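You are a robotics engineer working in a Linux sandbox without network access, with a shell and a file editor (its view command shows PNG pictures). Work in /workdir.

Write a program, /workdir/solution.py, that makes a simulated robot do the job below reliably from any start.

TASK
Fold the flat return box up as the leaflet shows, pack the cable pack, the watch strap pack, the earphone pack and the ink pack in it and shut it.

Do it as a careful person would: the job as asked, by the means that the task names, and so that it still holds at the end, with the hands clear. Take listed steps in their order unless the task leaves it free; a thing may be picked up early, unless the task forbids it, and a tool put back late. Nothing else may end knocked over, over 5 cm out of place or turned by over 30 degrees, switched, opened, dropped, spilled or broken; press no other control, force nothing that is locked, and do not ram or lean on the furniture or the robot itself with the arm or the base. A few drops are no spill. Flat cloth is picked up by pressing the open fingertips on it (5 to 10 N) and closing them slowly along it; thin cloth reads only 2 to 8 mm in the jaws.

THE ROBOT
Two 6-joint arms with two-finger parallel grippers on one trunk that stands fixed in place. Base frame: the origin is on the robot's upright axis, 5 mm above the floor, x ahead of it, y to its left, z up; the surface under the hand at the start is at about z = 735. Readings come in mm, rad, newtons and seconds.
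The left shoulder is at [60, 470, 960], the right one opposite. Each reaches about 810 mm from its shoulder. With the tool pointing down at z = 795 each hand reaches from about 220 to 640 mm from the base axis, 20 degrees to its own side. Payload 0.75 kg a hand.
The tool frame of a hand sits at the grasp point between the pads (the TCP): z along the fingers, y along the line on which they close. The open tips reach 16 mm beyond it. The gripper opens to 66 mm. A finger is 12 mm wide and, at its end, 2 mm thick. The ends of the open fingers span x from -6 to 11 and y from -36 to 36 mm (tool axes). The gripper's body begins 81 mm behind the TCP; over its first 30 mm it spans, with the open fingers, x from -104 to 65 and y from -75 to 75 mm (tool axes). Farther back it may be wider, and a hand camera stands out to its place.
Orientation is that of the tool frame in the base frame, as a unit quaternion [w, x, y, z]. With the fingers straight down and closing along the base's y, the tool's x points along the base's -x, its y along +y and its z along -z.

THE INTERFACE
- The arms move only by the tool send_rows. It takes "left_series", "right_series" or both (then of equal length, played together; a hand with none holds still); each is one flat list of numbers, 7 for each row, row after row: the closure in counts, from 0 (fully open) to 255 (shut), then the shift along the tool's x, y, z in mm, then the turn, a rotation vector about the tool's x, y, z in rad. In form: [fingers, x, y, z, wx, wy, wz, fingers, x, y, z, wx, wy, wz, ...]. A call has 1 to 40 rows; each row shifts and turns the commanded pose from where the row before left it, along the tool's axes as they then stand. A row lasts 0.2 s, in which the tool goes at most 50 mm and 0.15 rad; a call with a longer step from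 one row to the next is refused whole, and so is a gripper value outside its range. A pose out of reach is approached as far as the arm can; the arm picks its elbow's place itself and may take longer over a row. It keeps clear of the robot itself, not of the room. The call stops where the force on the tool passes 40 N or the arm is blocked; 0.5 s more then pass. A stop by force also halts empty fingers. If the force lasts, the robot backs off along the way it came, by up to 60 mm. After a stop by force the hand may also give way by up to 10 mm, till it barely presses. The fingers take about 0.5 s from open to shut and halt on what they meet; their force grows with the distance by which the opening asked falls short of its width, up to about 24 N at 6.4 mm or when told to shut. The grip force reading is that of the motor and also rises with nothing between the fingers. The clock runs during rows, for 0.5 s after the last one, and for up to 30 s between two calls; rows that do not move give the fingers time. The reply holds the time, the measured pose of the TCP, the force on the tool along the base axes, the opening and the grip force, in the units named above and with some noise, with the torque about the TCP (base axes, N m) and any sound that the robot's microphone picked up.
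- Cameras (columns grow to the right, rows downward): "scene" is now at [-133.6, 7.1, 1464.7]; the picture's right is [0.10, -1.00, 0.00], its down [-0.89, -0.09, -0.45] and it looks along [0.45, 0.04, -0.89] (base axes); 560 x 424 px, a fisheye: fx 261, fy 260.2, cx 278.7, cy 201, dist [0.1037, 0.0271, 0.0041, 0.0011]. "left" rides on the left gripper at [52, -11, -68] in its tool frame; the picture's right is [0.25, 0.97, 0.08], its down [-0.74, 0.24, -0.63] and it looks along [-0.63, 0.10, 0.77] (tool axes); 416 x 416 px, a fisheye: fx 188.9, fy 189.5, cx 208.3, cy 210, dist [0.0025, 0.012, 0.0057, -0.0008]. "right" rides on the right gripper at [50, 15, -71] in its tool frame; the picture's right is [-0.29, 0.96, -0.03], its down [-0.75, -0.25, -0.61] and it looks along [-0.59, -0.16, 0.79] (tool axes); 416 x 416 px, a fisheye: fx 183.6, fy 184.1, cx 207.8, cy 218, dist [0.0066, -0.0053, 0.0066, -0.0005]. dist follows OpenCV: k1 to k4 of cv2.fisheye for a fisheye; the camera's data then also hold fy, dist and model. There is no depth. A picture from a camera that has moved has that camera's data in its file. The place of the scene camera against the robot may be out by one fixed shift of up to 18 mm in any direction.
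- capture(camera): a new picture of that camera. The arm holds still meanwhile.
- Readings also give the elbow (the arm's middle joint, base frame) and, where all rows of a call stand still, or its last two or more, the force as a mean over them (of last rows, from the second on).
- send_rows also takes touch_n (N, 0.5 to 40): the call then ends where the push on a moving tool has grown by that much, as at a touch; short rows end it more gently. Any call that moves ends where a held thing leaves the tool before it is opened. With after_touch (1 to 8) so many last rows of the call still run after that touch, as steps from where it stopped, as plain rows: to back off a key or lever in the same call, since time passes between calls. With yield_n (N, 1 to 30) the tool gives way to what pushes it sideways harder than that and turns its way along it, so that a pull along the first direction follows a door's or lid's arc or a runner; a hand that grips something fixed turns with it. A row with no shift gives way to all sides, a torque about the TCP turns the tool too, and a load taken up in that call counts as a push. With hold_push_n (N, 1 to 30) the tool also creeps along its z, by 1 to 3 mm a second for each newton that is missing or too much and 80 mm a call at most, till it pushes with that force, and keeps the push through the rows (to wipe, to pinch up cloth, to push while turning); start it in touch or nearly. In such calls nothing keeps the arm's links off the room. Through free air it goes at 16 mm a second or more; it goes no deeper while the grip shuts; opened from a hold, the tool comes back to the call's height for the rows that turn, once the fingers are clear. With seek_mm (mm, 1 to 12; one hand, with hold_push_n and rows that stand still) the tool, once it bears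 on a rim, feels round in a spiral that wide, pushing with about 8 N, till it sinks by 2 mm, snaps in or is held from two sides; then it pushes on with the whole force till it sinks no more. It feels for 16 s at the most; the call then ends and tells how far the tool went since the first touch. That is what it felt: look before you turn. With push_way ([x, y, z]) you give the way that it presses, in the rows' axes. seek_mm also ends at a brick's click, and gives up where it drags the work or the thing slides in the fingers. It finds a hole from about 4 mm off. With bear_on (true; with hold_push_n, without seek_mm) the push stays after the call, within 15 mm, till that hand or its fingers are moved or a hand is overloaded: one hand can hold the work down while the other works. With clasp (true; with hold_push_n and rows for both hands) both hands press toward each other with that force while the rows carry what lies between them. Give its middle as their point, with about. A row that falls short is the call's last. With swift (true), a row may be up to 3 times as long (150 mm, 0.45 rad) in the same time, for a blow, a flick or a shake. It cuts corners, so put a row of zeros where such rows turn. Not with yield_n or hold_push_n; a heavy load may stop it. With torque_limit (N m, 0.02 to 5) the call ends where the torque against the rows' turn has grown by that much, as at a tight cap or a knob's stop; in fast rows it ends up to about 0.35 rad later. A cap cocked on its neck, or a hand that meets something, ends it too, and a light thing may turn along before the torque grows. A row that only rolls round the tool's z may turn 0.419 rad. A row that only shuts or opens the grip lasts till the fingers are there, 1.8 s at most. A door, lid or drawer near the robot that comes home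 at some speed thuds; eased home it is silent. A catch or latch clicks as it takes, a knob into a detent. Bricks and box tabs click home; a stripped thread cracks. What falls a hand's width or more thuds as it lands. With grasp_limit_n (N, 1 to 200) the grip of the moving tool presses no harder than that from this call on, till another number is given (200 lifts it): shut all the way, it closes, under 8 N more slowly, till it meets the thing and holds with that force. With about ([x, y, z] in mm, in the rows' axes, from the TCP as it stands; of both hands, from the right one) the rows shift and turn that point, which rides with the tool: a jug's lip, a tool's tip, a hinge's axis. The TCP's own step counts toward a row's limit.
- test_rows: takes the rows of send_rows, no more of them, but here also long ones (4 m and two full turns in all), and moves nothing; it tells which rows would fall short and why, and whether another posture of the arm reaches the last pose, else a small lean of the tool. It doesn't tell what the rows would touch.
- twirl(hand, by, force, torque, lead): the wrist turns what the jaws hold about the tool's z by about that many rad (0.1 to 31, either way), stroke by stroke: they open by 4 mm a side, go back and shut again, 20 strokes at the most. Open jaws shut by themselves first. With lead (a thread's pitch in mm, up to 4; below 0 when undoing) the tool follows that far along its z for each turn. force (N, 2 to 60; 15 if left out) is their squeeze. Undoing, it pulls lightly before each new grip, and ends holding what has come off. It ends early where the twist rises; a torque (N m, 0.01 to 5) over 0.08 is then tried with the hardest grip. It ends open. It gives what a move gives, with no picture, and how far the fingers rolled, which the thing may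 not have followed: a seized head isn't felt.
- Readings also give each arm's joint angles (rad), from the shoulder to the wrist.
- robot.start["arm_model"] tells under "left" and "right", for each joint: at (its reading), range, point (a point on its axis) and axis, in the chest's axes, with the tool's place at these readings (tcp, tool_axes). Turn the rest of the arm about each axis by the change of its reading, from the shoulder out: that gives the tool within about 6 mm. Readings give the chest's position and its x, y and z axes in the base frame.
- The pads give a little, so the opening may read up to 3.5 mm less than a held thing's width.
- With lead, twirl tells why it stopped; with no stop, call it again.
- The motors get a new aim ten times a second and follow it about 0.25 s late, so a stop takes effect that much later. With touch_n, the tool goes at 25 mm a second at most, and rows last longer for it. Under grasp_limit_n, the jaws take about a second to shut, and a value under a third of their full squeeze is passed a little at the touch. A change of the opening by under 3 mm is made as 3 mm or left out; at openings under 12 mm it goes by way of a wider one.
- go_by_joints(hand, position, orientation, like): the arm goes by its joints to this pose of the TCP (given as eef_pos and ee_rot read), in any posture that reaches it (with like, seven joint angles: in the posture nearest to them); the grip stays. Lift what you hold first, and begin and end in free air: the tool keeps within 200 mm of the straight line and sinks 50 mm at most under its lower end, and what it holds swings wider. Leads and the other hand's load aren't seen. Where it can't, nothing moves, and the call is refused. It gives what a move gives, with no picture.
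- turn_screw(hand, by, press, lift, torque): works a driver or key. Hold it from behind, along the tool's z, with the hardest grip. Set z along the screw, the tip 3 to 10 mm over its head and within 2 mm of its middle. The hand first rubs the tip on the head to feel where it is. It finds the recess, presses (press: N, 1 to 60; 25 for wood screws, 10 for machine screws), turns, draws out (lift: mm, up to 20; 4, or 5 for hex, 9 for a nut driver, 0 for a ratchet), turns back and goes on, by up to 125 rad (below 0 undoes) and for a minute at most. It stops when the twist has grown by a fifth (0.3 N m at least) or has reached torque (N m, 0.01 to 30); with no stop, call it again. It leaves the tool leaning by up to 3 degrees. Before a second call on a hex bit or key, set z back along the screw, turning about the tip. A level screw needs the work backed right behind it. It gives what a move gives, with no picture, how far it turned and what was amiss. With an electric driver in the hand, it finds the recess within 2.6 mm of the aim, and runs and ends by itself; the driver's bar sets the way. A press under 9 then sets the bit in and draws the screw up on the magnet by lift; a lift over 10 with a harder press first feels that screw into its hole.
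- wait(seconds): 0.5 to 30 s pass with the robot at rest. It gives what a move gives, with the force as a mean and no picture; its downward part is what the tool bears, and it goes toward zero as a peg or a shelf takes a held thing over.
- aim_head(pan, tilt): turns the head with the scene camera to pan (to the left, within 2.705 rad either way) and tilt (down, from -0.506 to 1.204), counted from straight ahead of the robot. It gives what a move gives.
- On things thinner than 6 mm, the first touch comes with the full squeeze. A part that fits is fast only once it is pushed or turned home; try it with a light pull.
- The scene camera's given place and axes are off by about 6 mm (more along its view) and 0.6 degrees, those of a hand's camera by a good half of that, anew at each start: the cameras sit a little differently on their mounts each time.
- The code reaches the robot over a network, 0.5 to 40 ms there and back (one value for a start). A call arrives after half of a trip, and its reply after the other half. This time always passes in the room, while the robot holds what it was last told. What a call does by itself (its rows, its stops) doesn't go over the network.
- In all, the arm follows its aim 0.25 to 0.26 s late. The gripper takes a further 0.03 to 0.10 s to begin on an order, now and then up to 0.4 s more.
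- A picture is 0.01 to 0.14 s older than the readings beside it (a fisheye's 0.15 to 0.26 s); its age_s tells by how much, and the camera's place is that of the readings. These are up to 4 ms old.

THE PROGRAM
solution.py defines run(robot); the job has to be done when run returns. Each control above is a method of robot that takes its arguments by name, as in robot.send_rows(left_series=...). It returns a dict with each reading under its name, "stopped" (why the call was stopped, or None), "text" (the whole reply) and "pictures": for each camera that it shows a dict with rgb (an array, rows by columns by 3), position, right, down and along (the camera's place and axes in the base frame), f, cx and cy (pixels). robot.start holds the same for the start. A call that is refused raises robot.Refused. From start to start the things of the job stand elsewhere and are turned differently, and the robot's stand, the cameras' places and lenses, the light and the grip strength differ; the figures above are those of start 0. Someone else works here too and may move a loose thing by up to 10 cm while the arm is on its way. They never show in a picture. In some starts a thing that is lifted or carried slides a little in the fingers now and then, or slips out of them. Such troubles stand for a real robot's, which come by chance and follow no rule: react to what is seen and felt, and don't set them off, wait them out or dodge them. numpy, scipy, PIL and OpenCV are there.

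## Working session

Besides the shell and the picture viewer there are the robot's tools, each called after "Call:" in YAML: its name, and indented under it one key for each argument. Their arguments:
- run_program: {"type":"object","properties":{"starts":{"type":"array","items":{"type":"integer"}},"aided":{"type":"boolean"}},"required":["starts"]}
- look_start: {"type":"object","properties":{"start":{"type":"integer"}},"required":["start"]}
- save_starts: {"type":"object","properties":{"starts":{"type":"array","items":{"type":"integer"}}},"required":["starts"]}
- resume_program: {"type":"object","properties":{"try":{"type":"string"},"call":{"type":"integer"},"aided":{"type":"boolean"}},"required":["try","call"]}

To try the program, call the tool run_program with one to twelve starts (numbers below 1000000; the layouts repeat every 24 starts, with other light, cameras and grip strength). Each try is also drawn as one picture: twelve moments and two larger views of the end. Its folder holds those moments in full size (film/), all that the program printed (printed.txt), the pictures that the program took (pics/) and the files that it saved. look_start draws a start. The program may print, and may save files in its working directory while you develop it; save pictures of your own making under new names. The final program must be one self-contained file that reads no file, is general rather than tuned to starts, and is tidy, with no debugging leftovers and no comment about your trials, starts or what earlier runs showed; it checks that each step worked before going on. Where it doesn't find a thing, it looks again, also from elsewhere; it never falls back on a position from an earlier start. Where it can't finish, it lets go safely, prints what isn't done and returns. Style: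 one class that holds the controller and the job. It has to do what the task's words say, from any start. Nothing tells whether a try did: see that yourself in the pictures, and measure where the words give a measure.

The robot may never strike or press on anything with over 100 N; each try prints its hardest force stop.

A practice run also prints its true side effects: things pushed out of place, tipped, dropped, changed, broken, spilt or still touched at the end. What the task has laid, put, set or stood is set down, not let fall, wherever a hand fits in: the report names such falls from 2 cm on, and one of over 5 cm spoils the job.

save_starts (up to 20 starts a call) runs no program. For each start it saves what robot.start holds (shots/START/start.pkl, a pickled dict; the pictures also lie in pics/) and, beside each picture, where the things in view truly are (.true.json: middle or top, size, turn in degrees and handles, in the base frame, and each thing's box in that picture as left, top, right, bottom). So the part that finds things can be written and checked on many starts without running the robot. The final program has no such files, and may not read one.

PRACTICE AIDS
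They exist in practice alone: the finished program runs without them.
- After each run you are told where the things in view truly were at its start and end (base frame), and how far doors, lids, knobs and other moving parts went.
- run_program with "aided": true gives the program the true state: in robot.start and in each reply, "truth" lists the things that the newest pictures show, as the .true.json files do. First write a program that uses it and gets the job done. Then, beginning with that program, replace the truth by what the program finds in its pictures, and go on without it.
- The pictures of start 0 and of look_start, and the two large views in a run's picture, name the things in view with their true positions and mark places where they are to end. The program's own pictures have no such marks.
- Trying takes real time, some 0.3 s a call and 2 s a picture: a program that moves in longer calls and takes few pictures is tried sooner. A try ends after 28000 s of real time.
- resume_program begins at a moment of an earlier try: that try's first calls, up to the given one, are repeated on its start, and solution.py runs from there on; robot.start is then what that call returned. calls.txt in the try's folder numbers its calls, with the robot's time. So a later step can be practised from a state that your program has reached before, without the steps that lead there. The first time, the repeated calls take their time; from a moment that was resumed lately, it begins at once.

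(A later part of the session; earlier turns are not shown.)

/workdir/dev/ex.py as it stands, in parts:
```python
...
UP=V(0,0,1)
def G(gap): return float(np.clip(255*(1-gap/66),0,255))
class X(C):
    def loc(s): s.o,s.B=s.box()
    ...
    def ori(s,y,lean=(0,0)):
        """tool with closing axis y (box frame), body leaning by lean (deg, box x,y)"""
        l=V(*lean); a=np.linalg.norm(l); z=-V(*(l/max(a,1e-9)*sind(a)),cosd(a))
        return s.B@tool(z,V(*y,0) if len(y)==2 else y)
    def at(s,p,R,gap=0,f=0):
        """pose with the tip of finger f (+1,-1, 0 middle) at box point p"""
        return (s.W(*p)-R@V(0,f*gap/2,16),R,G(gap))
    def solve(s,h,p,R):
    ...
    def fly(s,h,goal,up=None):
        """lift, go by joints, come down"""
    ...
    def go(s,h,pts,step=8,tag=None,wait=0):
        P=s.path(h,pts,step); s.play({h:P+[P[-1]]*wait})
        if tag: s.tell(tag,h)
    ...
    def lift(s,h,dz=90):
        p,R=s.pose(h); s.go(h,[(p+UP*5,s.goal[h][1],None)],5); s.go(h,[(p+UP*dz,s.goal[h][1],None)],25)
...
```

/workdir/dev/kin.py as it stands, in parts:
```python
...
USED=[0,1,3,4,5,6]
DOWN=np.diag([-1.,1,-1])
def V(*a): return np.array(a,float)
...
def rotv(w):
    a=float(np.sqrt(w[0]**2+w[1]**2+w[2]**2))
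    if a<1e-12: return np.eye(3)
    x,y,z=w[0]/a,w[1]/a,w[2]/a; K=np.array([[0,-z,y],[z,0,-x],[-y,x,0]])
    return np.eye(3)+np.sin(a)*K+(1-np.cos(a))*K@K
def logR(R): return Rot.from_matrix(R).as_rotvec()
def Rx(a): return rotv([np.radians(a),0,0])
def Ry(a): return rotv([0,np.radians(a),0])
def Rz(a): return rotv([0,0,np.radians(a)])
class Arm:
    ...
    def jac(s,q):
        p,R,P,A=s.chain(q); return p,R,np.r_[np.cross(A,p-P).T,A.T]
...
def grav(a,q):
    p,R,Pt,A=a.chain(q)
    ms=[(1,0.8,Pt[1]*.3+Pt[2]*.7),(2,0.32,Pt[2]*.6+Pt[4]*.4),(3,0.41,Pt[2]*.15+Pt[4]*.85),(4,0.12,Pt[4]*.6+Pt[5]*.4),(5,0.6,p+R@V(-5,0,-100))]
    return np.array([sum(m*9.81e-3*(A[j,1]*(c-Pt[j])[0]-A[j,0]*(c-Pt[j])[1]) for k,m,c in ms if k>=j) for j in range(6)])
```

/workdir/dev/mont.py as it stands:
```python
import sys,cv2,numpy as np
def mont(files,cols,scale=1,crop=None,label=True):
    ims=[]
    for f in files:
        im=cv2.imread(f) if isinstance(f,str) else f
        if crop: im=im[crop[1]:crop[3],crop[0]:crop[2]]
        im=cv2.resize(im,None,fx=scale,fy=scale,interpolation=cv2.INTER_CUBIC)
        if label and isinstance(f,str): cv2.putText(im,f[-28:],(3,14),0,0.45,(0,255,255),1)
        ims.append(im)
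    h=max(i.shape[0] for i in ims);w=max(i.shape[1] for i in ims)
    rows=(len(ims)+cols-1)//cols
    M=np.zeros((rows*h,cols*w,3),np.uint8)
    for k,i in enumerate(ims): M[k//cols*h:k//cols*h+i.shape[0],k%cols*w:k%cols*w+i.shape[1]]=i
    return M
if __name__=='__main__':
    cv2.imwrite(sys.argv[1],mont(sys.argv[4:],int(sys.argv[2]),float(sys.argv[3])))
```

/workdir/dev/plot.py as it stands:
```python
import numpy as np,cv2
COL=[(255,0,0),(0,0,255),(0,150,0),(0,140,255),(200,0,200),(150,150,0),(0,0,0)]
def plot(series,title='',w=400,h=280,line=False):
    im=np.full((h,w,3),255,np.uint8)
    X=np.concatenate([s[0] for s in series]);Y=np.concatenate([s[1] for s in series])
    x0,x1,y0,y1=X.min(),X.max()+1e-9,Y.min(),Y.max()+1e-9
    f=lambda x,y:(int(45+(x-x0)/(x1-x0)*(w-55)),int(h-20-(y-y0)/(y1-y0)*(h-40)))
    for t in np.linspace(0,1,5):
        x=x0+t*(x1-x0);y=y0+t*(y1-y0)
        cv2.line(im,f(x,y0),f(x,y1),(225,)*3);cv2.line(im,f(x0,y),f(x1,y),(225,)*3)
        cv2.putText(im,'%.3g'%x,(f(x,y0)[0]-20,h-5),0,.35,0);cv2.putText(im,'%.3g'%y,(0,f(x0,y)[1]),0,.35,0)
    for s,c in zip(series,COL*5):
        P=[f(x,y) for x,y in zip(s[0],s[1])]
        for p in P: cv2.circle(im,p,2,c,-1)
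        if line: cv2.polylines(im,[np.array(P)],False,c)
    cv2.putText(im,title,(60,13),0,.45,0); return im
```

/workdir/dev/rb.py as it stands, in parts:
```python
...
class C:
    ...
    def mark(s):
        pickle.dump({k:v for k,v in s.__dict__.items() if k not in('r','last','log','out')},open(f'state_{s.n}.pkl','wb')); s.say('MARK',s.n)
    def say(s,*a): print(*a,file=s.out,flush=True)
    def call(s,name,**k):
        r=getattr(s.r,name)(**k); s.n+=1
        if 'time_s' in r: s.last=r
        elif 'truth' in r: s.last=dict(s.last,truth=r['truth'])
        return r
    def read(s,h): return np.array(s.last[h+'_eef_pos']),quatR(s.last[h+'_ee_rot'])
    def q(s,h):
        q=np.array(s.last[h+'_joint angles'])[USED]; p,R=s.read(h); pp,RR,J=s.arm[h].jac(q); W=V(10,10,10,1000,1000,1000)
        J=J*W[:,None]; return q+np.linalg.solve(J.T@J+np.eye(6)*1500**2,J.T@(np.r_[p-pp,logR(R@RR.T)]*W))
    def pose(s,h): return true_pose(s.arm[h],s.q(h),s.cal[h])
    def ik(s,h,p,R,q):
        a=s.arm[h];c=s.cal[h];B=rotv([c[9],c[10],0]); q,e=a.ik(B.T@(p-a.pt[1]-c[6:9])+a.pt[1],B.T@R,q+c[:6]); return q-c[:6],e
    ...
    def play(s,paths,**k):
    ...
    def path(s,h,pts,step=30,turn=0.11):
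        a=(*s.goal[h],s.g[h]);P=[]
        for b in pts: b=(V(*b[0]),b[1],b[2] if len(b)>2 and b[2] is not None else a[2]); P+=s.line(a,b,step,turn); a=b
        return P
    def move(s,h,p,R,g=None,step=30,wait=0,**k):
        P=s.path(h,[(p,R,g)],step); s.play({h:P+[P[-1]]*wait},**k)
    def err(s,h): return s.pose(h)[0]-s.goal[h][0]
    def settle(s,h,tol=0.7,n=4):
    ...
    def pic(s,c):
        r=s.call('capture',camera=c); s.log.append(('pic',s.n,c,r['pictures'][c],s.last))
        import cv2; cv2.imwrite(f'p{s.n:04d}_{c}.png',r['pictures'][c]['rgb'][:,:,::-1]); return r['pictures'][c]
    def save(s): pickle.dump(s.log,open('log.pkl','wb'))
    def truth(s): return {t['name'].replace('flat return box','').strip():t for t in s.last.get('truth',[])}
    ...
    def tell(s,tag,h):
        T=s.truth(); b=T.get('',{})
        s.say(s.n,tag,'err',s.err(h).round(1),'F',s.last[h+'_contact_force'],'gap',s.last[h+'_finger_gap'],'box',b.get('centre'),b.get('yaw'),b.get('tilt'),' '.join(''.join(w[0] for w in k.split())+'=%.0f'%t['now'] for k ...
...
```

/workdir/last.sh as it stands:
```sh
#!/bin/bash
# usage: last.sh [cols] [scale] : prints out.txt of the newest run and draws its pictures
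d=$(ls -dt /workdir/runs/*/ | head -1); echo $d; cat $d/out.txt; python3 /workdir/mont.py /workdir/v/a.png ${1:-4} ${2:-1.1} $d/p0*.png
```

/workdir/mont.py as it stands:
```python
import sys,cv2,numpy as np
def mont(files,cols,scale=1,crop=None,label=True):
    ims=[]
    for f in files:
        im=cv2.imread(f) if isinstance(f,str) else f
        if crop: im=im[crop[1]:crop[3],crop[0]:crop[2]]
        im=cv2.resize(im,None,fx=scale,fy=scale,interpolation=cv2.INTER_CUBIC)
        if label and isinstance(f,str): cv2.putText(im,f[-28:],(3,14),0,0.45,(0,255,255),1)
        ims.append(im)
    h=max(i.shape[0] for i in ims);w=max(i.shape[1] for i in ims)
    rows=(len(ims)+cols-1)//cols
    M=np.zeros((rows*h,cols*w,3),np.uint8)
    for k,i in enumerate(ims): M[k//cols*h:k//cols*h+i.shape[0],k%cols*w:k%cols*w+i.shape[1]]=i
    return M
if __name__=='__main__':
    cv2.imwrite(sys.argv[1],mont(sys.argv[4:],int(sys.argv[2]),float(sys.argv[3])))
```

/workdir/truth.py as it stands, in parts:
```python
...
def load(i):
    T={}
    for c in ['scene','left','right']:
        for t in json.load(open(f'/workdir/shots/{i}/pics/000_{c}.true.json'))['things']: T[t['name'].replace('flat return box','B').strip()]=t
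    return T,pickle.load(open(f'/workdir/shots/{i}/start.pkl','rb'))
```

```bash
cd /workdir; cat > solution.py <<'E'
import sys; sys.path.insert(0,'/workdir/dev')
from ex import *
def run(robot):
    c=X(robot,pickle.load(open('/workdir/cal4.pkl','rb'))['4']); c.loc()
    rg=np.random.default_rng(0)
    for xy in((200,40),(200,220)):
        R=c.ori((-1,0))
        c.fly('right',c.at((*xy,10),R)); c.go('right',[c.at((*xy,-3),R)],3,'press')
        p,R=c.goal['right']
        for i in range(40):
            c.move('right',p+rg.uniform(-1,1,3)*V(3,3,2),R@rotv(rg.uniform(-1,1,3)*.03),wait=2)
        c.lift('right',40); p,R=c.goal['right']
        for i in range(20):
            c.move('right',p+rg.uniform(-1,1,3)*V(8,8,8),R@rotv(rg.uniform(-1,1,3)*.03),wait=2)
    pickle.dump((c.arm,c.log),open('log.pkl','wb'))
E
cat > t8.py <<'E'
import sys; sys.path.insert(0,'dev')
from rb import *
from plot import plot; from mont import mont; import cv2
arm,L=pickle.load(open(sys.argv[1]+'/log.pkl','rb'))
D=[];h='right'
for l in L:
    if l[0]!='move' or l[5]['stopped']: continue
    a=arm[h]; r=l[5]; q=np.array(r[h+'_joint angles'])[USED]; qc,e=a.ik(*l[3][h],q)
    J=a.jac(q)[2]; tau=-J.T@np.r_[np.array(r.get(h+'_mean force',r[h+'_contact_force']))/1000,r[h+'_wrist_torque']]
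    D.append(np.r_[qc-q,tau,grav(a,q)])
D=np.array(D);I=[];n=len(D)//2
for j in range(6):
    for d in(D[:n],D[n:]):
        A=np.c_[d[:,j],np.ones(len(d))]; x=np.linalg.lstsq(A,d[:,6+j],rcond=None)[0]; print(j,x,'res',(d[:,6+j]-A@x).std().round(3),'grav',d[:,12+j].mean().round(2),'free',d[-18:,6+j].min().round(2),d[-18:,6+j].max().round(2))
    I.append(plot([(D[:n,j],D[:n,6+j]),(D[n:,j],D[n:,6+j])],str(j)))
cv2.imwrite('v/a.png',mont(I,3))
E
```

```text
(no output)
```

Call:
run_program:
  starts: [4]
  aided: true

```text
start 4: the program ran to its end; ended at 152 s after 128 calls; force stops 0; side effects: none; picture: runs/015_start4/film.png
truly, at the start (base frame, mm): flat return box middle [315.0, -120.0, 736.0], turned -89.0 degrees; cable pack middle [302.0, 94.0, 747.0], turned -144.0 degrees; flat return box inside top [317.0, -120.0, 737.0], turned -89.0 degrees; watch strap pack middle [304.0, 173.0, 747.0], turned -143.0 degrees; earphone pack middle [401.0, 96.0, 748.0], turned 105.0 degrees; ink pack middle [413.0, 186.0, 748.0], turned 105.0 degrees; flat return box back wall middle [407.0, -119.0, 736.0], turned to -0.0 degrees (shut 90.0, open 0.0); flat return box right side middle [317.0, -229.0, 736.0], turned to 0.0 degrees (shut 90.0, open 0.0); flat return box front wall middle [223.0, -121.0, 736.0], turned to -0.0 degrees (shut 90.0, open 0.0); flat return box left side middle [314.0, -11.0, 736.0], turned to 0.0 degrees (shut 90.0, open 0.0); flat return box wall top middle [198.0, -122.0, 736.0], turned to -0.0 degrees (shut 90.0, open 0.0); flat return box right back ear middle [408.0, -227.0, 736.0], turned to 0.0 degrees (shut 90.0, open 0.0); flat return box right front ear middle [223.0, -230.0, 736.0], turned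 to -0.0 degrees (shut 90.0, open 0.0); flat return box left back ear middle [405.0, -10.0, 736.0], turned to 0.0 degrees (shut 90.0, open 0.0); flat return box inner wall middle [172.0, -122.0, 736.0], turned to 0.0 degrees (shut 90.0, open 0.0); flat return box left front ear middle [219.0, -12.0, 736.0], turned to -0.0 degrees (shut 90.0, open 0.0)
truly, at the end (base frame, mm): flat return box middle [315.0, -120.0, 736.0], turned -89.0 degrees; cable pack middle [302.0, 94.0, 747.0], turned -144.0 degrees; flat return box inside top [317.0, -120.0, 737.0], turned -89.0 degrees; watch strap pack middle [304.0, 173.0, 747.0], turned -143.0 degrees; earphone pack middle [401.0, 96.0, 748.0], turned 105.0 degrees; ink pack middle [413.0, 186.0, 748.0], turned 105.0 degrees; flat return box right lid wing middle [498.0, -216.0, 736.0], turned to 0.0 degrees (shut 90.0, open 0.0); flat return box right back ear middle [408.0, -227.0, 736.0], turned to 0.0 degrees (shut 90.0, open 0.0); flat return box lid flap middle [575.0, -116.0, 736.0], turned to 0.0 degrees (shut 90.0, open 0.0); flat return box lid middle [493.0, -117.0, 736.0], turned to 0.0 degrees (shut 90.0, open 0.0); flat return box back wall middle [407.0, -119.0, 736.0], turned to -0.0 degrees (shut 90.0, open 0.0); flat return box right side middle [317.0, -229.0, 736.0], turned to 0.0 degrees (shut 90.0, open 0.0); leaflet middle [745.0, -98.0, 867.0], turned -88.0 degrees; flat return box left lid wing middle [495.0, -18.0, 736.0], turned to 0.0 degrees (shut 90.0, open 0.0); flat return box right front ear middle [223.0, -230.0, 736.0], turned to -0.0 degrees (shut 90.0, open 0.0); flat return box left back ear middle [405.0, -10.0, 736.0], turned to 0.0 degrees (shut 90.0, open 0.0)
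truly, parts that move: flat return box back wall turns from 90 (shut) to 0 (open) degrees: -0 at the start, -0 to -0 on the way, -0 at the end; flat return box right side turns from 90 (shut) to 0 (open) degrees: 0 at the start, 0 to 0 on the way, 0 at the end; flat return box front wall turns from 90 (shut) to 0 (open) degrees: -0 at the start, -0 to -0 on the way, -0 at the end; flat return box left side turns from 90 (shut) to 0 (open) degrees: 0 at the start, 0 to 0 on the way, 0 at the end; flat return box wall top turns from 90 (shut) to 0 (open) degrees: -0 at the start, -0 to -0 on the way, -0 at the end; flat return box right back ear turns from 90 (shut) to 0 (open) degrees: 0 at the start, 0 to 0 on the way, 0 at the end; flat return box right front ear turns from 90 (shut) to 0 (open) degrees: -0 at the start, -0 to -0 on the way, -0 at the end; flat return box left back ear turns from 90 (shut) to 0 (open) degrees: 0 at the start, 0 to 0 on the way, 0 at the end
```

```bash
cd /workdir; cat runs/015_start4/out.txt; python3 t8.py runs/015_start4
```

```text
2 press err [-2.9  0.2  1.9] F [-3.2, -1.2, 11.4] gap 0.0 box [315.0, -120.0, 736.0] -89.0 0 
66 press err [-6.6  2.2  1.4] F [-12.9, -3.7, 14.3] gap 0.0 box [315.0, -120.0, 736.0] -89.0 0 
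0 [35.02  0.12] res 0.181 grav 0.0 free -0.11 0.18
0 [38.05  0.08] res 0.175 grav 0.0 free -0.17 0.19
1 [80.52  0.75] res 1.239 grav 5.37 free -0.91 0.56
1 [31.78  1.13] res 1.063 grav 8.01 free -1.02 0.65
2 [128.76  -0.14] res 0.603 grav 1.97 free -1.26 1.21
2 [136.54   0.15] res 0.824 grav 2.95 free -1.58 1.7
3 [6.9  0.11] res 0.088 grav 0.01 free -0.1 0.07
3 [14.73  0.18] res 0.077 grav 0.0 free -0.06 0.13
4 [57.08 -0.06] res 0.83 grav 0.01 free -0.66 0.83
4 [57.42 -0.02] res 1.244 grav 0.0 free -1.05 1.35
5 [-0.54  0.  ] res 0.04 grav -0.0 free -0.05 0.05
5 [ 0.46 -0.  ] res 0.031 grav -0.0 free -0.06 0.05
```

View /workdir/v/a.png

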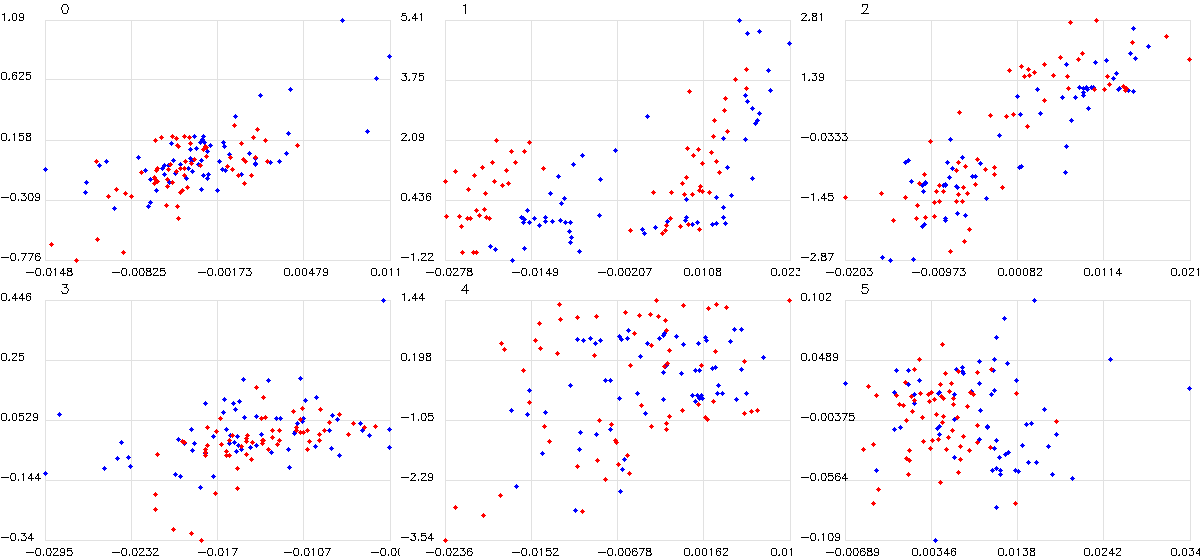

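```bash
cd /workdir; cat >> dev/ex.py <<'E'
    def anchor(s,h):
        s.cmd[h]=s.read(h); s.qd[h]=s.q(h); s.goal[h]=s.pose(h)
E
cat > solution.py <<'E'
import sys; sys.path.insert(0,'/workdir/dev')
from ex import *
def run(robot):
    c=X(robot,pickle.load(open('/workdir/cal4.pkl','rb'))['4']); c.loc(); h='right'
    c.call('aim_head',pan=-0.3,tilt=1.0); c.pic('scene')
    R=c.ori((0,-1))
    c.fly(h,c.at((100,30,8),R,66)); c.settle(h); c.mark()
    c.play({h:[(*c.goal[h],0)]*5},hold_push_n=2); c.tell('press',h)
    p,R=c.goal[h]; pl=c.B.T@(p-c.o); Rl=c.B.T@R
    for x,y,a in((320,-200,-89),(330,-200,-110),(350,-200,-135),(380,-200,-160),(400,-200,-180),(400,-170,-180)):
        c.play({h:c.path(h,[(V(x,y,c.o[2])+Rz(a)@pl,Rz(a)@Rl,None)],10)},hold_push_n=2); c.tell(f'drag {x},{y},{a}',h); c.say(c.last['time_s'])
    c.go(h,[(c.goal[h][0]+UP*90,c.goal[h][1],0)],20,'up'); c.settle(h); c.tell('s',h); c.loc(); c.pic('scene'); c.pic('right'); c.mark()
E
```

```text
(no output)
```

Call:
run_program:
  starts: [4]
  aided: true

```text
start 4: the program ran to its end; ended at 29 s after 22 calls; force stops 1, the hardest at 41 N; side effects: none; picture: runs/016_start4/film.png
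truly, at the start (base frame, mm): flat return box middle [315.0, -120.0, 736.0], turned -89.0 degrees; cable pack middle [302.0, 94.0, 747.0], turned -144.0 degrees; flat return box inside top [317.0, -120.0, 737.0], turned -89.0 degrees; watch strap pack middle [304.0, 173.0, 747.0], turned -143.0 degrees; earphone pack middle [401.0, 96.0, 748.0], turned 105.0 degrees; ink pack middle [413.0, 186.0, 748.0], turned 105.0 degrees; flat return box back wall middle [407.0, -119.0, 736.0], turned to -0.0 degrees (shut 90.0, open 0.0); flat return box right side middle [317.0, -229.0, 736.0], turned to 0.0 degrees (shut 90.0, open 0.0); flat return box front wall middle [223.0, -121.0, 736.0], turned to -0.0 degrees (shut 90.0, open 0.0); flat return box left side middle [314.0, -11.0, 736.0], turned to 0.0 degrees (shut 90.0, open 0.0); flat return box wall top middle [198.0, -122.0, 736.0], turned to -0.0 degrees (shut 90.0, open 0.0); flat return box right back ear middle [408.0, -227.0, 736.0], turned to 0.0 degrees (shut 90.0, open 0.0); flat return box right front ear middle [223.0, -230.0, 736.0], turned to -0.0 degrees (shut 90.0, open 0.0); flat return box left back ear middle [405.0, -10.0, 736.0], turned to 0.0 degrees (shut 90.0, open 0.0); flat return box inner wall middle [172.0, -122.0, 736.0], turned to 0.0 degrees (shut 90.0, open 0.0); flat return box left front ear middle [219.0, -12.0, 736.0], turned to -0.0 degrees (shut 90.0, open 0.0)
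truly, at the end (base frame, mm): flat return box middle [332.0, -71.0, 736.0], turned -90.0 degrees; cable pack middle [303.0, 108.0, 747.0], turned -145.0 degrees; flat return box inside top [334.0, -71.0, 737.0], turned -90.0 degrees; watch strap pack middle [307.0, 187.0, 747.0], turned -144.0 degrees; earphone pack middle [403.0, 108.0, 748.0], turned 103.0 degrees; ink pack middle [416.0, 197.0, 748.0], turned 103.0 degrees; flat return box right side middle [332.0, -180.0, 736.0], turned to 0.0 degrees (shut 90.0, open 0.0); flat return box right front ear middle [238.0, -180.0, 736.0], turned to 0.0 degrees (shut 90.0, open 0.0); flat return box right back ear middle [423.0, -180.0, 736.0], turned to 0.0 degrees (shut 90.0, open 0.0); flat return box front wall middle [241.0, -71.0, 736.0], turned to 0.0 degrees (shut 90.0, open 0.0); flat return box wall top middle [215.0, -70.0, 736.0], turned to 0.0 degrees (shut 90.0, open 0.0); flat return box inner wall middle [189.0, -70.0, 736.0], turned to 0.0 degrees (shut 90.0, open 0.0); flat return box back wall middle [424.0, -71.0, 736.0], turned to -0.0 degrees (shut 90.0, open 0.0); flat return box right lid wing middle [513.0, -170.0, 736.0], turned to 0.0 degrees (shut 90.0, open 0.0); flat return box left side middle [333.0, 38.0, 736.0], turned to -0.0 degrees (shut 90.0, open 0.0); flat return box left front ear middle [238.0, 38.0, 736.0], turned to 0.0 degrees (shut 90.0, open 0.0)
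truly, parts that move: flat return box back wall turns from 90 (shut) to 0 (open) degrees: -0 at the start, -0 to -0 on the way, -0 at the end; flat return box right side turns from 90 (shut) to 0 (open) degrees: 0 at the start, 0 to 0 on the way, 0 at the end; flat return box front wall turns from 90 (shut) to 0 (open) degrees: -0 at the start, -0 to -0 on the way, 0 at the end; flat return box left side turns from 90 (shut) to 0 (open) degrees: 0 at the start, 0 to 0 on the way, -0 at the end; flat return box wall top turns from 90 (shut) to 0 (open) degrees: -0 at the start, -0 to -0 on the way, 0 at the end; flat return box right back ear turns from 90 (shut) to 0 (open) degrees: 0 at the start, 0 to 0 on the way, 0 at the end; flat return box right front ear turns from 90 (shut) to 0 (open) degrees: -0 at the start, -0 to -0 on the way, 0 at the end; flat return box left back ear turns from 90 (shut) to 0 (open) degrees: 0 at the start, 0 to 0 on the way, 0 at the end
```

```bash
cd /workdir; ./last.sh 3
```

```text
/workdir/runs/016_start4/
MARK 8
9 press err [2.5 0.3 0.2] F [0.2, 1.3, 0.9] gap 66.1 box [315.0, -120.0, 736.0] -89.0 0 
10 drag 320,-200,-89 err [ 0.5  7.4 -8.5] F [2.4, 5.5, 1.0] gap 66.1 box [315.0, -128.0, 736.0] -88.0 0 
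18.1
11 drag 330,-200,-110 err [13.4 -0.8 -7.7] F [8.0, 0.0, 4.4] gap 65.0 box [315.0, -128.0, 736.0] -88.0 0 
19.4
12 drag 350,-200,-135 err [ 7.1 -0.9 -8.4] F [1.3, 1.2, -0.6] gap 66.1 box [315.0, -128.0, 736.0] -88.0 0 
20.7
   >> stopped in row 4 (right hand): the force on the tool passed its limit at 41 N (the readings are from after the stop); the commanded pose is now the measured one
13 drag 380,-200,-160 err [0. 0. 0.] F [0.8, 5.2, 2.1] gap 66.1 box [319.0, -117.0, 736.0] -89.0 0 
21.9
14 drag 400,-200,-180 err [ 1.5 -8.2 -4.8] F [-1.3, -2.4, 1.9] gap 66.1 box [331.0, -78.0, 736.0] -90.0 0 
23.7
15 drag 400,-170,-180 err [  5.5 -12.6  -5.6] F [-3.2, -6.7, 8.5] gap 65.2 box [332.0, -71.0, 736.0] -90.0 0 
24.8
16 up err [ 1.5 -8.8 -5.7] F [-0.7, 0.0, -2.7] gap 66.1 box [332.0, -71.0, 736.0] -90.0 0 
20 s err [-2.9 -1.2 -3.2] F [2.5, 2.2, -0.8] gap 66.1 box [332.0, -71.0, 736.0] -90.0 0 
MARK 22
```

```bash
cd /workdir; cat > solution.py <<'E'
import sys; sys.path.insert(0,'/workdir/dev')
from ex import *
def run(robot):
    c=X(robot,state=('016_start4',8)); h='right'
    def pinch(hinge,out,L,a=6,press=3,sq=3.5,to=48):
        c.loc(); hinge=V(*hinge,0); out=V(*out,0); gap=L+a+4
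        sg=min((1,-1),key=lambda sg:abs(c.solve(h,*c.at(hinge,c.ori(sg*out))[:2])[0][5]))
        RT=lambda t:c.ori(sg*out,-out[:2]*t)
        P=lambda z,t,gp,ask:(*c.at(hinge-out*a+UP*z,RT(t),gp,-sg)[:2],G(ask))
        t0=-np.degrees(3/gap)
        c.fly(h,P(10,t0,gap,gap)); c.settle(h); c.go(h,[P(3-press,t0,gap,gap)],3,'press')
        c.play({h:[P(3-press,t0,gap-4,gap-4-sq)]*2}); c.tell('close',h); c.pic(h)
        c.play({h:[P(3-press,t,gap-4,gap-4-sq-t/25) for t in np.arange(t0+7,to+1,7)]}); c.tell('turn',h); c.pic(h)
        c.go(h,[P(6,to,gap,gap+6)],3,'open'); c.lift(h); c.tell('up',h); c.pic(h)
    pinch((86.5,0),(1,0),45)
    pinch((82.2,190),(1,0),37)
    pinch((-86.5,0),(-1,0),45)
    pinch((-82.2,190),(-1,0),37)
E
```

```text
(no output)
```

Call:
resume_program:
  try: "016_start4"
  call: 8
  aided: true

```text
start 4: the program crashed; ended at 40 s after 21 calls; force stops 0; side effects: flat box lid is still touched; flat box right dust is still touched; picture: runs/017_start4/film.png
truly, at the start (base frame, mm): flat return box middle [315.0, -120.0, 736.0], turned -89.0 degrees; cable pack middle [302.0, 94.0, 747.0], turned -144.0 degrees; flat return box inside top [317.0, -120.0, 737.0], turned -89.0 degrees; watch strap pack middle [304.0, 173.0, 747.0], turned -143.0 degrees; earphone pack middle [401.0, 96.0, 748.0], turned 105.0 degrees; ink pack middle [413.0, 186.0, 748.0], turned 105.0 degrees; flat return box back wall middle [407.0, -119.0, 736.0], turned to -0.0 degrees (shut 90.0, open 0.0); flat return box right side middle [317.0, -229.0, 736.0], turned to 0.0 degrees (shut 90.0, open 0.0); flat return box front wall middle [223.0, -121.0, 736.0], turned to -0.0 degrees (shut 90.0, open 0.0); flat return box left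 side middle [314.0, -11.0, 736.0], turned to 0.0 degrees (shut 90.0, open 0.0); flat return box wall top middle [198.0, -122.0, 736.0], turned to -0.0 degrees (shut 90.0, open 0.0); flat return box right back ear middle [408.0, -227.0, 736.0], turned to 0.0 degrees (shut 90.0, open 0.0); flat return box right front ear middle [223.0, -230.0, 736.0], turned to -0.0 degrees (shut 90.0, open 0.0); flat return box left back ear middle [405.0, -10.0, 736.0], turned to 0.0 degrees (shut 90.0, open 0.0); flat return box inner wall middle [172.0, -122.0, 736.0], turned to 0.0 degrees (shut 90.0, open 0.0); flat return box left front ear middle [219.0, -12.0, 736.0], turned to -0.0 degrees (shut 90.0, open 0.0)
truly, at the end (base frame, mm): flat return box middle [323.0, -115.0, 736.0], turned -89.0 degrees; cable pack middle [302.0, 94.0, 747.0], turned -144.0 degrees; flat return box inside top [324.0, -115.0, 737.0], turned -89.0 degrees; watch strap pack middle [304.0, 173.0, 747.0], turned -143.0 degrees; earphone pack middle [401.0, 96.0, 748.0], turned 105.0 degrees; ink pack middle [413.0, 186.0, 748.0], turned 105.0 degrees; flat return box right lid wing middle [506.0, -210.0, 736.0], turned to -0.0 degrees (shut 90.0, open 0.0); flat return box right back ear middle [416.0, -222.0, 736.0], turned to 0.0 degrees (shut 90.0, open 0.0); flat return box lid middle [501.0, -111.0, 736.0], turned to 0.0 degrees (shut 90.0, open 0.0); flat return box lid flap middle [583.0, -109.0, 736.0], turned to 0.0 degrees (shut 90.0, open 0.0); flat return box back wall middle [414.0, -113.0, 736.0], turned to -0.0 degrees (shut 90.0, open 0.0); flat return box right side middle [325.0, -225.0, 736.0], turned to 0.7 degrees (shut 90.0, open 0.0); flat return box left lid wing middle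 [501.0, -12.0, 736.0], turned to 0.0 degrees (shut 90.0, open 0.0); flat return box left back ear middle [411.0, -4.0, 736.0], turned to 0.0 degrees (shut 90.0, open 0.0); leaflet middle [745.0, -98.0, 867.0], turned -88.0 degrees; flat return box left side middle [320.0, -6.0, 736.0], turned to 0.0 degrees (shut 90.0, open 0.0)
truly, parts that move: flat return box back wall turns from 90 (shut) to 0 (open) degrees: -0 at the start, -0 to -0 on the way, -0 at the end; flat return box right side turns from 90 (shut) to 0 (open) degrees: 0 at the start, 0 to 0.7 on the way, 0.7 at the end; flat return box front wall turns from 90 (shut) to 0 (open) degrees: -0 at the start, -0 to -0 on the way, 0 at the end; flat return box left side turns from 90 (shut) to 0 (open) degrees: 0 at the start, 0 to 0 on the way, 0 at the end; flat return box wall top turns from 90 (shut) to 0 (open) degrees: -0 at the start, -0 to -0 on the way, -0 at the end; flat return box right back ear turns from 90 (shut) to 0 (open) degrees: 0 at the start, 0 to 0 on the way, 0 at the end; flat return box right front ear turns from 90 (shut) to 0 (open) degrees: -0 at the start, -0 to -0 on the way, 0 at the end; flat return box left back ear turns from 90 (shut) to 0 (open) degrees: 0 at the start, 0 to 0 on the way, 0 at the end
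Traceback (most recent call last):
  File "solution.py", line 16, in run
    pinch((82.2,190),(1,0),37)
    ~~~~~^^^^^^^^^^^^^^^^^^^^^
  File "solution.py", line 13, in pinch
    c.play({h:[P(3-press,t,gap-4,gap-4-sq-t/25) for t in np.arange(t0+7,to+1,7)]}); c.tell('turn',h); c.pic(h)
    ~~~~~~^^^^^^^^^^^^^^^^^^^^^^^^^^^^^^^^^^^^^^^^^^^^^^^^^^^^^^^^^^^^^^^^^^^^^^^^
  File "/workdir/dev/rb.py", line 42, in play
    s.call('send_rows',**{h+'_series':[float(x) for r in R[i:i+40] for x in r] for h,R in rows.items()},**k)
    ~~~~~~^^^^^^^^^^^^^^^^^^^^^^^^^^^^^^^^^^^^^^^^^^^^^^^^^^^^^^^^^^^^^^^^^^^^^^^^^^^^^^^^^^^^^^^^^^^^^^^^^^
  File "/workdir/dev/rb.py", line 19, in call
    r=getattr(s.r,name)(**k); s.n+=1
Refused: row 6 steps farther than a row can; nothing moved
```

```bash
cd /workdir; ./last.sh 6 .8
```

```text
/workdir/runs/017_start4/
12 press err [-1.6 -0.6  2.1] F [-3.4, -4.6, 13.9] gap 55.7 box [316.0, -119.0, 736.0] -89.0 0 
13 close err [ 0.7 -0.2  1.8] F [-5.3, -4.2, 10.8] gap 47.9 box [317.0, -119.0, 736.0] -89.0 0 
15 turn err [2.4 1.7 1.9] F [-2.9, -2.4, 6.3] gap 47.3 box [319.0, -117.0, 736.0] -89.0 0 rs=1
17 open err [ 4.3  0.1 -0.1] F [-2.7, -3.8, 1.9] gap 60.8 box [320.0, -116.0, 736.0] -89.0 0 rs=1
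19 up err [ 2.9 -0.8  1.1] F [0.1, 0.9, -2.5] gap 60.8 box [320.0, -116.0, 736.0] -89.0 0 rs=1
26 press err [-2.7 -0.9  1.5] F [-6.2, -5.0, 7.9] gap 46.8 box [320.0, -116.0, 736.0] -89.0 0 rs=1
27 close err [ 0.  -0.7  1.7] F [-5.9, -4.6, 4.8] gap 40.0 box [323.0, -115.0, 736.0] -89.0 0 rs=1
unreachable right [ 511.87 -194.72  760.39] 83.9 [ 0.72  1.22  0.45 -0.52  1.84  0.63]
unreachable right [ 511.8  -191.52  761.04] 194.4 [ 0.75  1.22  0.04 -0.78  2.22  0.28]
```

View /workdir/v/a.png

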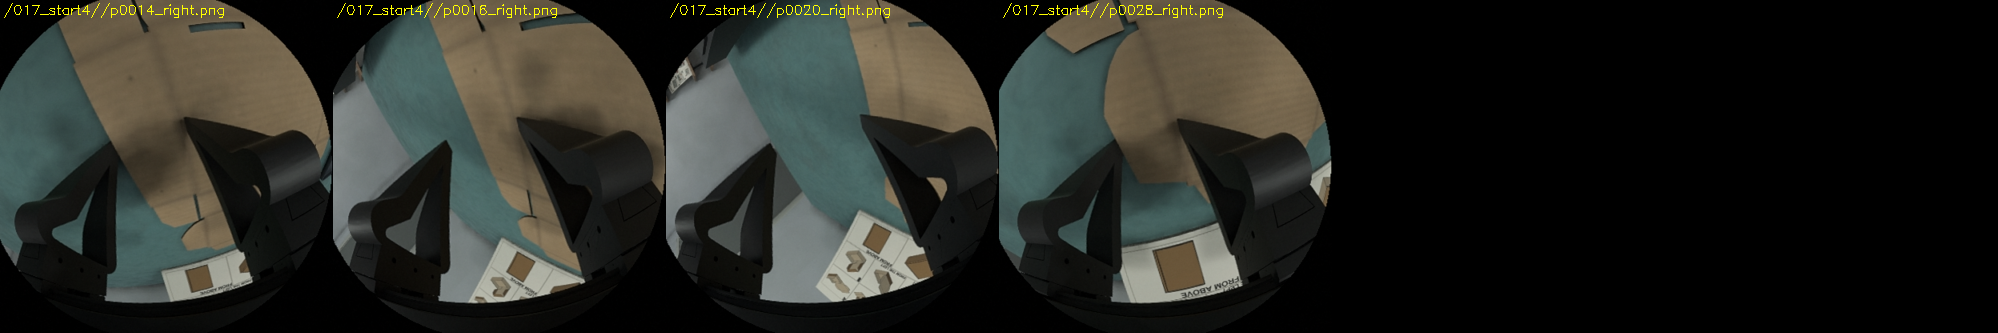

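```bash
cd /workdir; cat > solution.py <<'E'
import sys; sys.path.insert(0,'/workdir/dev')
from ex import *
def run(robot):
    c=X(robot,state=('016_start4',8)); h='right'
    def pinch(hinge,out,L,a=16,press=3,lim=8,to=48):
        c.loc(); hinge=V(*hinge,0); out=V(*out,0); gap=L+a+3; c.say(a,press,lim)
        sg=min((1,-1),key=lambda sg:abs(c.solve(h,*c.at(hinge,c.ori(sg*out))[:2])[0][5]))
        RT=lambda t:c.ori(sg*out,-out[:2]*t)
        P=lambda z,t,gp,ask:(*c.at(hinge-out*a+UP*z,RT(t),gp,-sg)[:2],G(ask))
        t0=-np.degrees(3/gap)-1
        c.fly(h,P(10,t0,gap,gap)); c.settle(h); c.go(h,[P(3-press,t0,gap,gap)],3,'press')
        c.play({h:[P(3-press,t0,gap-3,gap-7)]+[P(3-press,t,gap-3,gap-7-t/lim) for t in np.arange(t0+6,to+1,6)]}); c.tell('turn',h); c.pic(h)
        c.go(h,[P(6,to,gap,66)],3,'open'); c.lift(h); c.tell('up',h)
    def drag(xy,R,gap,pts,e=1.5):
        c.loc(); c.fly(h,c.at((*xy,8),R,gap)); c.settle(h); c.go(h,[c.at((*xy,3-e),R,gap)],3,'press')
        p,R=c.goal[h]; pl=c.B.T@(p-c.o); Rl=c.B.T@R; o,B=c.o,c.B
        for x,y,a,st in pts:
            c.go(h,[(o+V(x,y,0)+Rz(a)@B@pl,Rz(a)@B@Rl,None)],st,f'drag {x},{y},{a}'); c.loc(); p,R=c.pose(h); c.say('   on card',c.B.T@(p-c.o),np.degrees(logR(c.B.T@R@Rl.T)))
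            pl[2]+=.7*(c.err(h)[2]-e)
        c.lift(h)
    drag((0,40),c.ori((0,-1)),66,[(0,-30,0,10),(0,-60,0,3),(30,-60,0,10),(0,-90,0,10),(0,-120,-10,10),(0,-120,-20,10),(0,-90,-20,10)])
    pinch((86.5,0),(1,0),45,press=4,lim=4)
    if c.truth()['right side']['now']<8: pinch((86.5,0),(1,0),45,press=7,lim=4)
E
```

```text
(no output)
```

Call:
resume_program:
  try: "016_start4"
  call: 8
  aided: true

```text
start 4: the program ran to its end; ended at 66 s after 36 calls; force stops 0; side effects: none; picture: runs/018_start4/film.png
truly, at the start (base frame, mm): flat return box middle [315.0, -120.0, 736.0], turned -89.0 degrees; cable pack middle [302.0, 94.0, 747.0], turned -144.0 degrees; flat return box inside top [317.0, -120.0, 737.0], turned -89.0 degrees; watch strap pack middle [304.0, 173.0, 747.0], turned -143.0 degrees; earphone pack middle [401.0, 96.0, 748.0], turned 105.0 degrees; ink pack middle [413.0, 186.0, 748.0], turned 105.0 degrees; flat return box back wall middle [407.0, -119.0, 736.0], turned to -0.0 degrees (shut 90.0, open 0.0); flat return box right side middle [317.0, -229.0, 736.0], turned to 0.0 degrees (shut 90.0, open 0.0); flat return box front wall middle [223.0, -121.0, 736.0], turned to -0.0 degrees (shut 90.0, open 0.0); flat return box left side middle [314.0, -11.0, 736.0], turned to 0.0 degrees (shut 90.0, open 0.0); flat return box wall top middle [198.0, -122.0, 736.0], turned to -0.0 degrees (shut 90.0, open 0.0); flat return box right back ear middle [408.0, -227.0, 736.0], turned to 0.0 degrees (shut 90.0, open 0.0); flat return box right front ear middle [223.0, -230.0, 736.0], turned to -0.0 degrees (shut 90.0, open 0.0); flat return box left back ear middle [405.0, -10.0, 736.0], turned to 0.0 degrees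 (shut 90.0, open 0.0); flat return box inner wall middle [172.0, -122.0, 736.0], turned to 0.0 degrees (shut 90.0, open 0.0); flat return box left front ear middle [219.0, -12.0, 736.0], turned to -0.0 degrees (shut 90.0, open 0.0)
truly, at the end (base frame, mm): flat return box middle [319.0, -117.0, 736.0], turned -88.0 degrees; cable pack middle [302.0, 94.0, 747.0], turned -144.0 degrees; flat return box inside top [321.0, -116.0, 737.0], turned -88.0 degrees; watch strap pack middle [304.0, 173.0, 747.0], turned -143.0 degrees; earphone pack middle [401.0, 96.0, 748.0], turned 105.0 degrees; ink pack middle [413.0, 186.0, 748.0], turned 105.0 degrees; flat return box right side middle [322.0, -226.0, 736.0], turned to 0.3 degrees (shut 90.0, open 0.0); flat return box right back ear middle [413.0, -223.0, 736.0], turned to 0.0 degrees (shut 90.0, open 0.0); flat return box right front ear middle [228.0, -228.0, 736.0], turned to 0.0 degrees (shut 90.0, open 0.0); flat return box back wall middle [411.0, -114.0, 736.0], turned to 0.0 degrees (shut 90.0, open 0.0); flat return box front wall middle [227.0, -119.0, 736.0], turned to 0.0 degrees (shut 90.0, open 0.0); flat return box wall top middle [201.0, -120.0, 736.0], turned to -0.0 degrees (shut 90.0, open 0.0); flat return box inner wall middle [176.0, -121.0, 736.0], turned to -0.0 degrees (shut 90.0, open 0.0); flat return box right lid wing middle [503.0, -210.0, 736.0], turned to 0.0 degrees (shut 90.0, open 0.0); flat return box left side middle [316.0, -7.0, 736.0], turned to 0.0 degrees (shut 90.0, open 0.0); flat return box lid middle [497.0, -111.0, 736.0], turned to -0.0 degrees (shut 90.0, open 0.0)
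truly, parts that move: flat return box back wall turns from 90 (shut) to 0 (open) degrees: -0 at the start, -0 to -0 on the way, 0 at the end; flat return box right side turns from 90 (shut) to 0 (open) degrees: 0 at the start, 0 to 0.3 on the way, 0.3 at the end; flat return box front wall turns from 90 (shut) to 0 (open) degrees: -0 at the start, -0 to -0 on the way, 0 at the end; flat return box left side turns from 90 (shut) to 0 (open) degrees: 0 at the start, 0 to 0 on the way, 0 at the end; flat return box wall top turns from 90 (shut) to 0 (open) degrees: -0 at the start, -0 to -0 on the way, -0 at the end; flat return box right back ear turns from 90 (shut) to 0 (open) degrees: 0 at the start, 0 to 0 on the way, 0 at the end; flat return box right front ear turns from 90 (shut) to 0 (open) degrees: -0 at the start, -0 to -0 on the way, 0 at the end; flat return box left back ear turns from 90 (shut) to 0 (open) degrees: 0 at the start, 0 to 0 on the way, 0 at the end
```

```bash
cd /workdir; ./last.sh 6 .8
```

```text
/workdir/runs/018_start4/
14 press err [-0.1  2.4  0.7] F [-2.1, -2.6, 1.6] gap 66.1 box [315.0, -120.0, 736.0] -89.0 0 
15 drag 0,-30,0 err [0.9 1.2 0.7] F [3.3, 4.3, -3.2] gap 66.1 box [315.0, -121.0, 736.0] -89.0 0 
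   on card [28.   40.44 18.2 ] [-0.09  0.26 -0.62]
16 drag 0,-60,0 err [1.9 2.8 1.7] F [3.0, 3.4, -2.2] gap 66.1 box [315.0, -121.0, 736.0] -89.0 0 
   on card [56.42 40.88 18.59] [-0.03  0.29 -0.61]
17 drag 30,-60,0 err [1.  1.7 1.1] F [-3.4, -2.4, 1.1] gap 66.1 box [315.0, -121.0, 736.0] -89.0 0 
   on card [58.09 70.01 18.16] [-0.08  0.11 -0.67]
18 drag 0,-90,0 err [1.4 2.3 1.8] F [3.2, 2.1, -2.1] gap 66.1 box [315.0, -122.0, 736.0] -89.0 0 
   on card [85.97 39.89 18.61] [-0.02  0.05 -0.18]
19 drag 0,-120,-10 err [2.5 2.6 1.3] F [2.9, 2.8, -0.6] gap 66.1 box [314.0, -128.0, 736.0] -89.0 0 
   on card [116.89  40.27  18.32] [  0.44   0.55 -10.13]
20 drag 0,-120,-20 err [2.2 1.9 1.5] F [3.3, 1.8, -3.1] gap 66.1 box [314.0, -128.0, 736.0] -89.0 0 
   on card [124.23  38.12  18.41] [  0.19   0.28 -20.2 ]
21 drag 0,-90,-20 err [1.  1.5 2.2] F [-2.2, -1.2, 1.0] gap 66.1 box [314.0, -126.0, 736.0] -89.0 0 
   on card [96.62 37.56 19.15] [  0.12   0.15 -20.6 ]
16 4 4
29 press err [-1.2 -0.1  4.2] F [-3.3, -3.3, 14.7] gap 66.1 box [314.0, -126.0, 736.0] -89.0 0 
30 turn err [1.4 2.1 0.4] F [-2.0, -3.6, 1.8] gap 45.6 box [316.0, -123.0, 736.0] -89.0 0 
32 open err [1.9 0.9 0.4] F [-2.6, -4.0, 1.9] gap 66.1 box [317.0, -120.0, 736.0] -89.0 0 
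34 up err [ 1.9 -3.  -1. ] F [-0.7, 0.1, -2.4] gap 66.1 box [317.0, -120.0, 736.0] -89.0 0 
16 7 4
39 press err [-0.9 -0.9  7.3] F [-7.1, -5.5, 25.1] gap 66.1 box [317.0, -120.0, 736.0] -89.0 0 
40 turn err [ 2.  -0.3  2.1] F [-2.7, -3.9, 2.3] gap 45.4 box [318.0, -119.0, 736.0] -88.0 0 
42 open err [ 1.7 -0.1  0.9] F [-2.5, -3.9, 1.7] gap 65.5 box [319.0, -117.0, 736.0] -88.0 0 
44 up err [ 1.2 -0.1  0. ] F [0.1, 0.0, -2.3] gap 65.5 box [319.0, -117.0, 736.0] -88.0 0 
```

```bash
cd /workdir; sed -i "s|/1000,r\[h+'_wrist_torque'\]\]|/1000,-np.array(r[h+'_wrist_torque'])]|" t8.py; python3 t8.py runs/015_start4; python3 - <<'E'
import sys; sys.path.insert(0,'/workdir/dev')
from rb import *
arm,L=pickle.load(open('/workdir/runs/015_start4/log.pkl','rb'))
for l in L[2:8]+L[50:56]: r=l[5]; print(r.get('right_mean force'),r['right_contact_force'],r['right_wrist_torque'])
print(r['text'])
E
```

```text
0 [30.36  0.11] res 0.193 grav 0.0 free -0.17 0.16
0 [36.18  0.07] res 0.185 grav 0.0 free -0.13 0.21
1 [81.26  0.8 ] res 1.386 grav 5.37 free -1.02 0.76
1 [28.58  1.16] res 1.175 grav 8.01 free -1.26 0.84
2 [141.65  -0.1 ] res 0.614 grav 1.97 free -1.35 1.42
2 [146.18   0.19] res 0.809 grav 2.95 free -1.73 1.64
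3 [-3.4  -0.03] res 0.093 grav 0.01 free -0.08 0.09
3 [ 0.3  -0.02] res 0.08 grav 0.0 free -0.1 0.11
4 [40.48 -0.08] res 0.912 grav 0.01 free -0.73 0.89
4 [41.56 -0.07] res 1.31 grav 0.0 free -1.24 1.28
5 [ 0.53 -0.01] res 0.04 grav -0.0 free -0.05 0.05
5 [-0.44  0.  ] res 0.031 grav -0.0 free -0.05 0.06
[-12.2, -6.72, 23.22] [-13.6, -6.7, 23.4] [-0.08, -0.03, 0.05]
[-9.88, -6.43, 16.96] [-10.0, -5.9, 17.1] [0.04, 0.0, -0.11]
[-3.51, -0.43, 5.93] [-3.1, 0.3, 5.9] [-0.04, 0.16, -0.03]
[-3.12, -2.29, 11.12] [-3.4, -2.7, 10.9] [-0.08, 0.1, 0.01]
[-2.07, -1.04, -0.1] [-2.0, -1.6, -0.4] [0.09, -0.1, -0.05]
[-0.04, 0.07, 15.77] [0.7, 0.2, 17.3] [-0.07, 0.25, -0.02]
[3.1, 1.61, -2.15] [2.3, 1.7, -2.4] [0.1, -0.08, -0.03]
[3.57, 1.69, -2.2] [2.6, 1.3, -1.7] [-0.07, 0.06, 0.02]
[3.16, 1.6, -1.93] [3.2, 0.7, -2.8] [-0.03, 0.04, 0.02]
[-2.9, -1.09, 0.7] [-1.9, -1.3, 1.2] [0.09, -0.08, -0.01]
[-2.53, -1.21, 1.54] [-3.3, -0.6, 1.1] [-0.07, 0.06, 0.02]
[3.3, 1.14, -1.94] [1.6, 1.3, -2.9] [0.03, -0.05, -0.01]
time_s: 67.5
left_eef_pos: [359.1, 212.0, 1062.0]
left_ee_rot: [-0.008, 0.001, 1.0, 0.005]
left_contact_force: [0.2, -0.3, -0.3]
left_mean force: [0.21, -0.29, 0.14]
left_wrist_torque: [0.0, -0.05, -0.02]
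left_finger_gap: 66.1
left_finger_force: 0.0
left_joint angles: [0.71, 0.133, 0.0, 1.396, 0.002, 1.63, 0.707]
left_elbow: [135.0, 406.1, 1249.0]
right_eef_pos: [358.3, -314.1, 798.5]
right_ee_rot: [0.0, -0.025, 1.0, -0.009]
right_contact_force: [1.6, 1.3, -2.9]
right_mean force: [3.3, 1.14, -1.94]
right_wrist_torque: [0.03, -0.05, -0.01]
right_finger_gap: 0.0
right_finger_force: 25.7
right_joint angles: [0.492, 0.302, 0.0, 2.145, -0.028, 0.703, 0.463]
right_elbow: [189.3, -400.9, 1229.0]
right joints allow a turn about the tool's z of: [2.618, -3.491]
chest position: [-0.0, 0.0, 960.2]
chest axes: [[1.0, 0.0, 0.0], [0.0, 1.0, 0.0], [0.0, 0.0, 1.0]]
head pan, tilt: [-0.421, 0.723]
```

```bash
cd /workdir; cat > solution.py <<'E'
import sys; sys.path.insert(0,'/workdir/dev')
from ex import *
def run(robot):
    c=X(robot,pickle.load(open('/workdir/cal4.pkl','rb'))['4']); c.loc(); h='right'
    rg=np.random.default_rng(0); D=[]
    def rec(k): D.append(np.r_[k,c.qd[h]-c.q(h),c.dir[h],grav(c.arm[h],c.qd[h]),c.last[h+'_contact_force'],c.qd[h]])
    for i in range(14):
        p=V(rg.uniform(300,500),rg.uniform(-350,-130),rg.uniform(850,900)); R=Rz(rg.uniform(-60,120))@DOWN@Rx(rg.uniform(-15,15))@Ry(rg.uniform(-15,15))
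        c.fly(h,(p,R,0)); rec(0)
        for j in range(8):
            c.move(h,p+rg.uniform(-1,1,3)*12,R@rotv(rg.uniform(-1,1,3)*.04),step=8 if j<4 else 3); rec(1)
    np.save('D.npy',np.array(D))
E
cat > t9.py <<'E'
import sys; sys.path.insert(0,'dev')
from rb import *
from plot import plot; from mont import mont; import cv2
D=np.load(sys.argv[1]+'/D.npy'); t=np.arange(len(D)); I=[]
for j in range(6):
    d=D[:,7+j]; f=D[:,0]==0
    I.append(plot([(t[k],D[k,1+j]*1000) for k in((d>0)&~f,(d<0)&~f,(d>0)&f,(d<0)&f)],str(j),w=520))
cv2.imwrite('v/a.png',mont(I,3))
E
```

```text
(no output)
```

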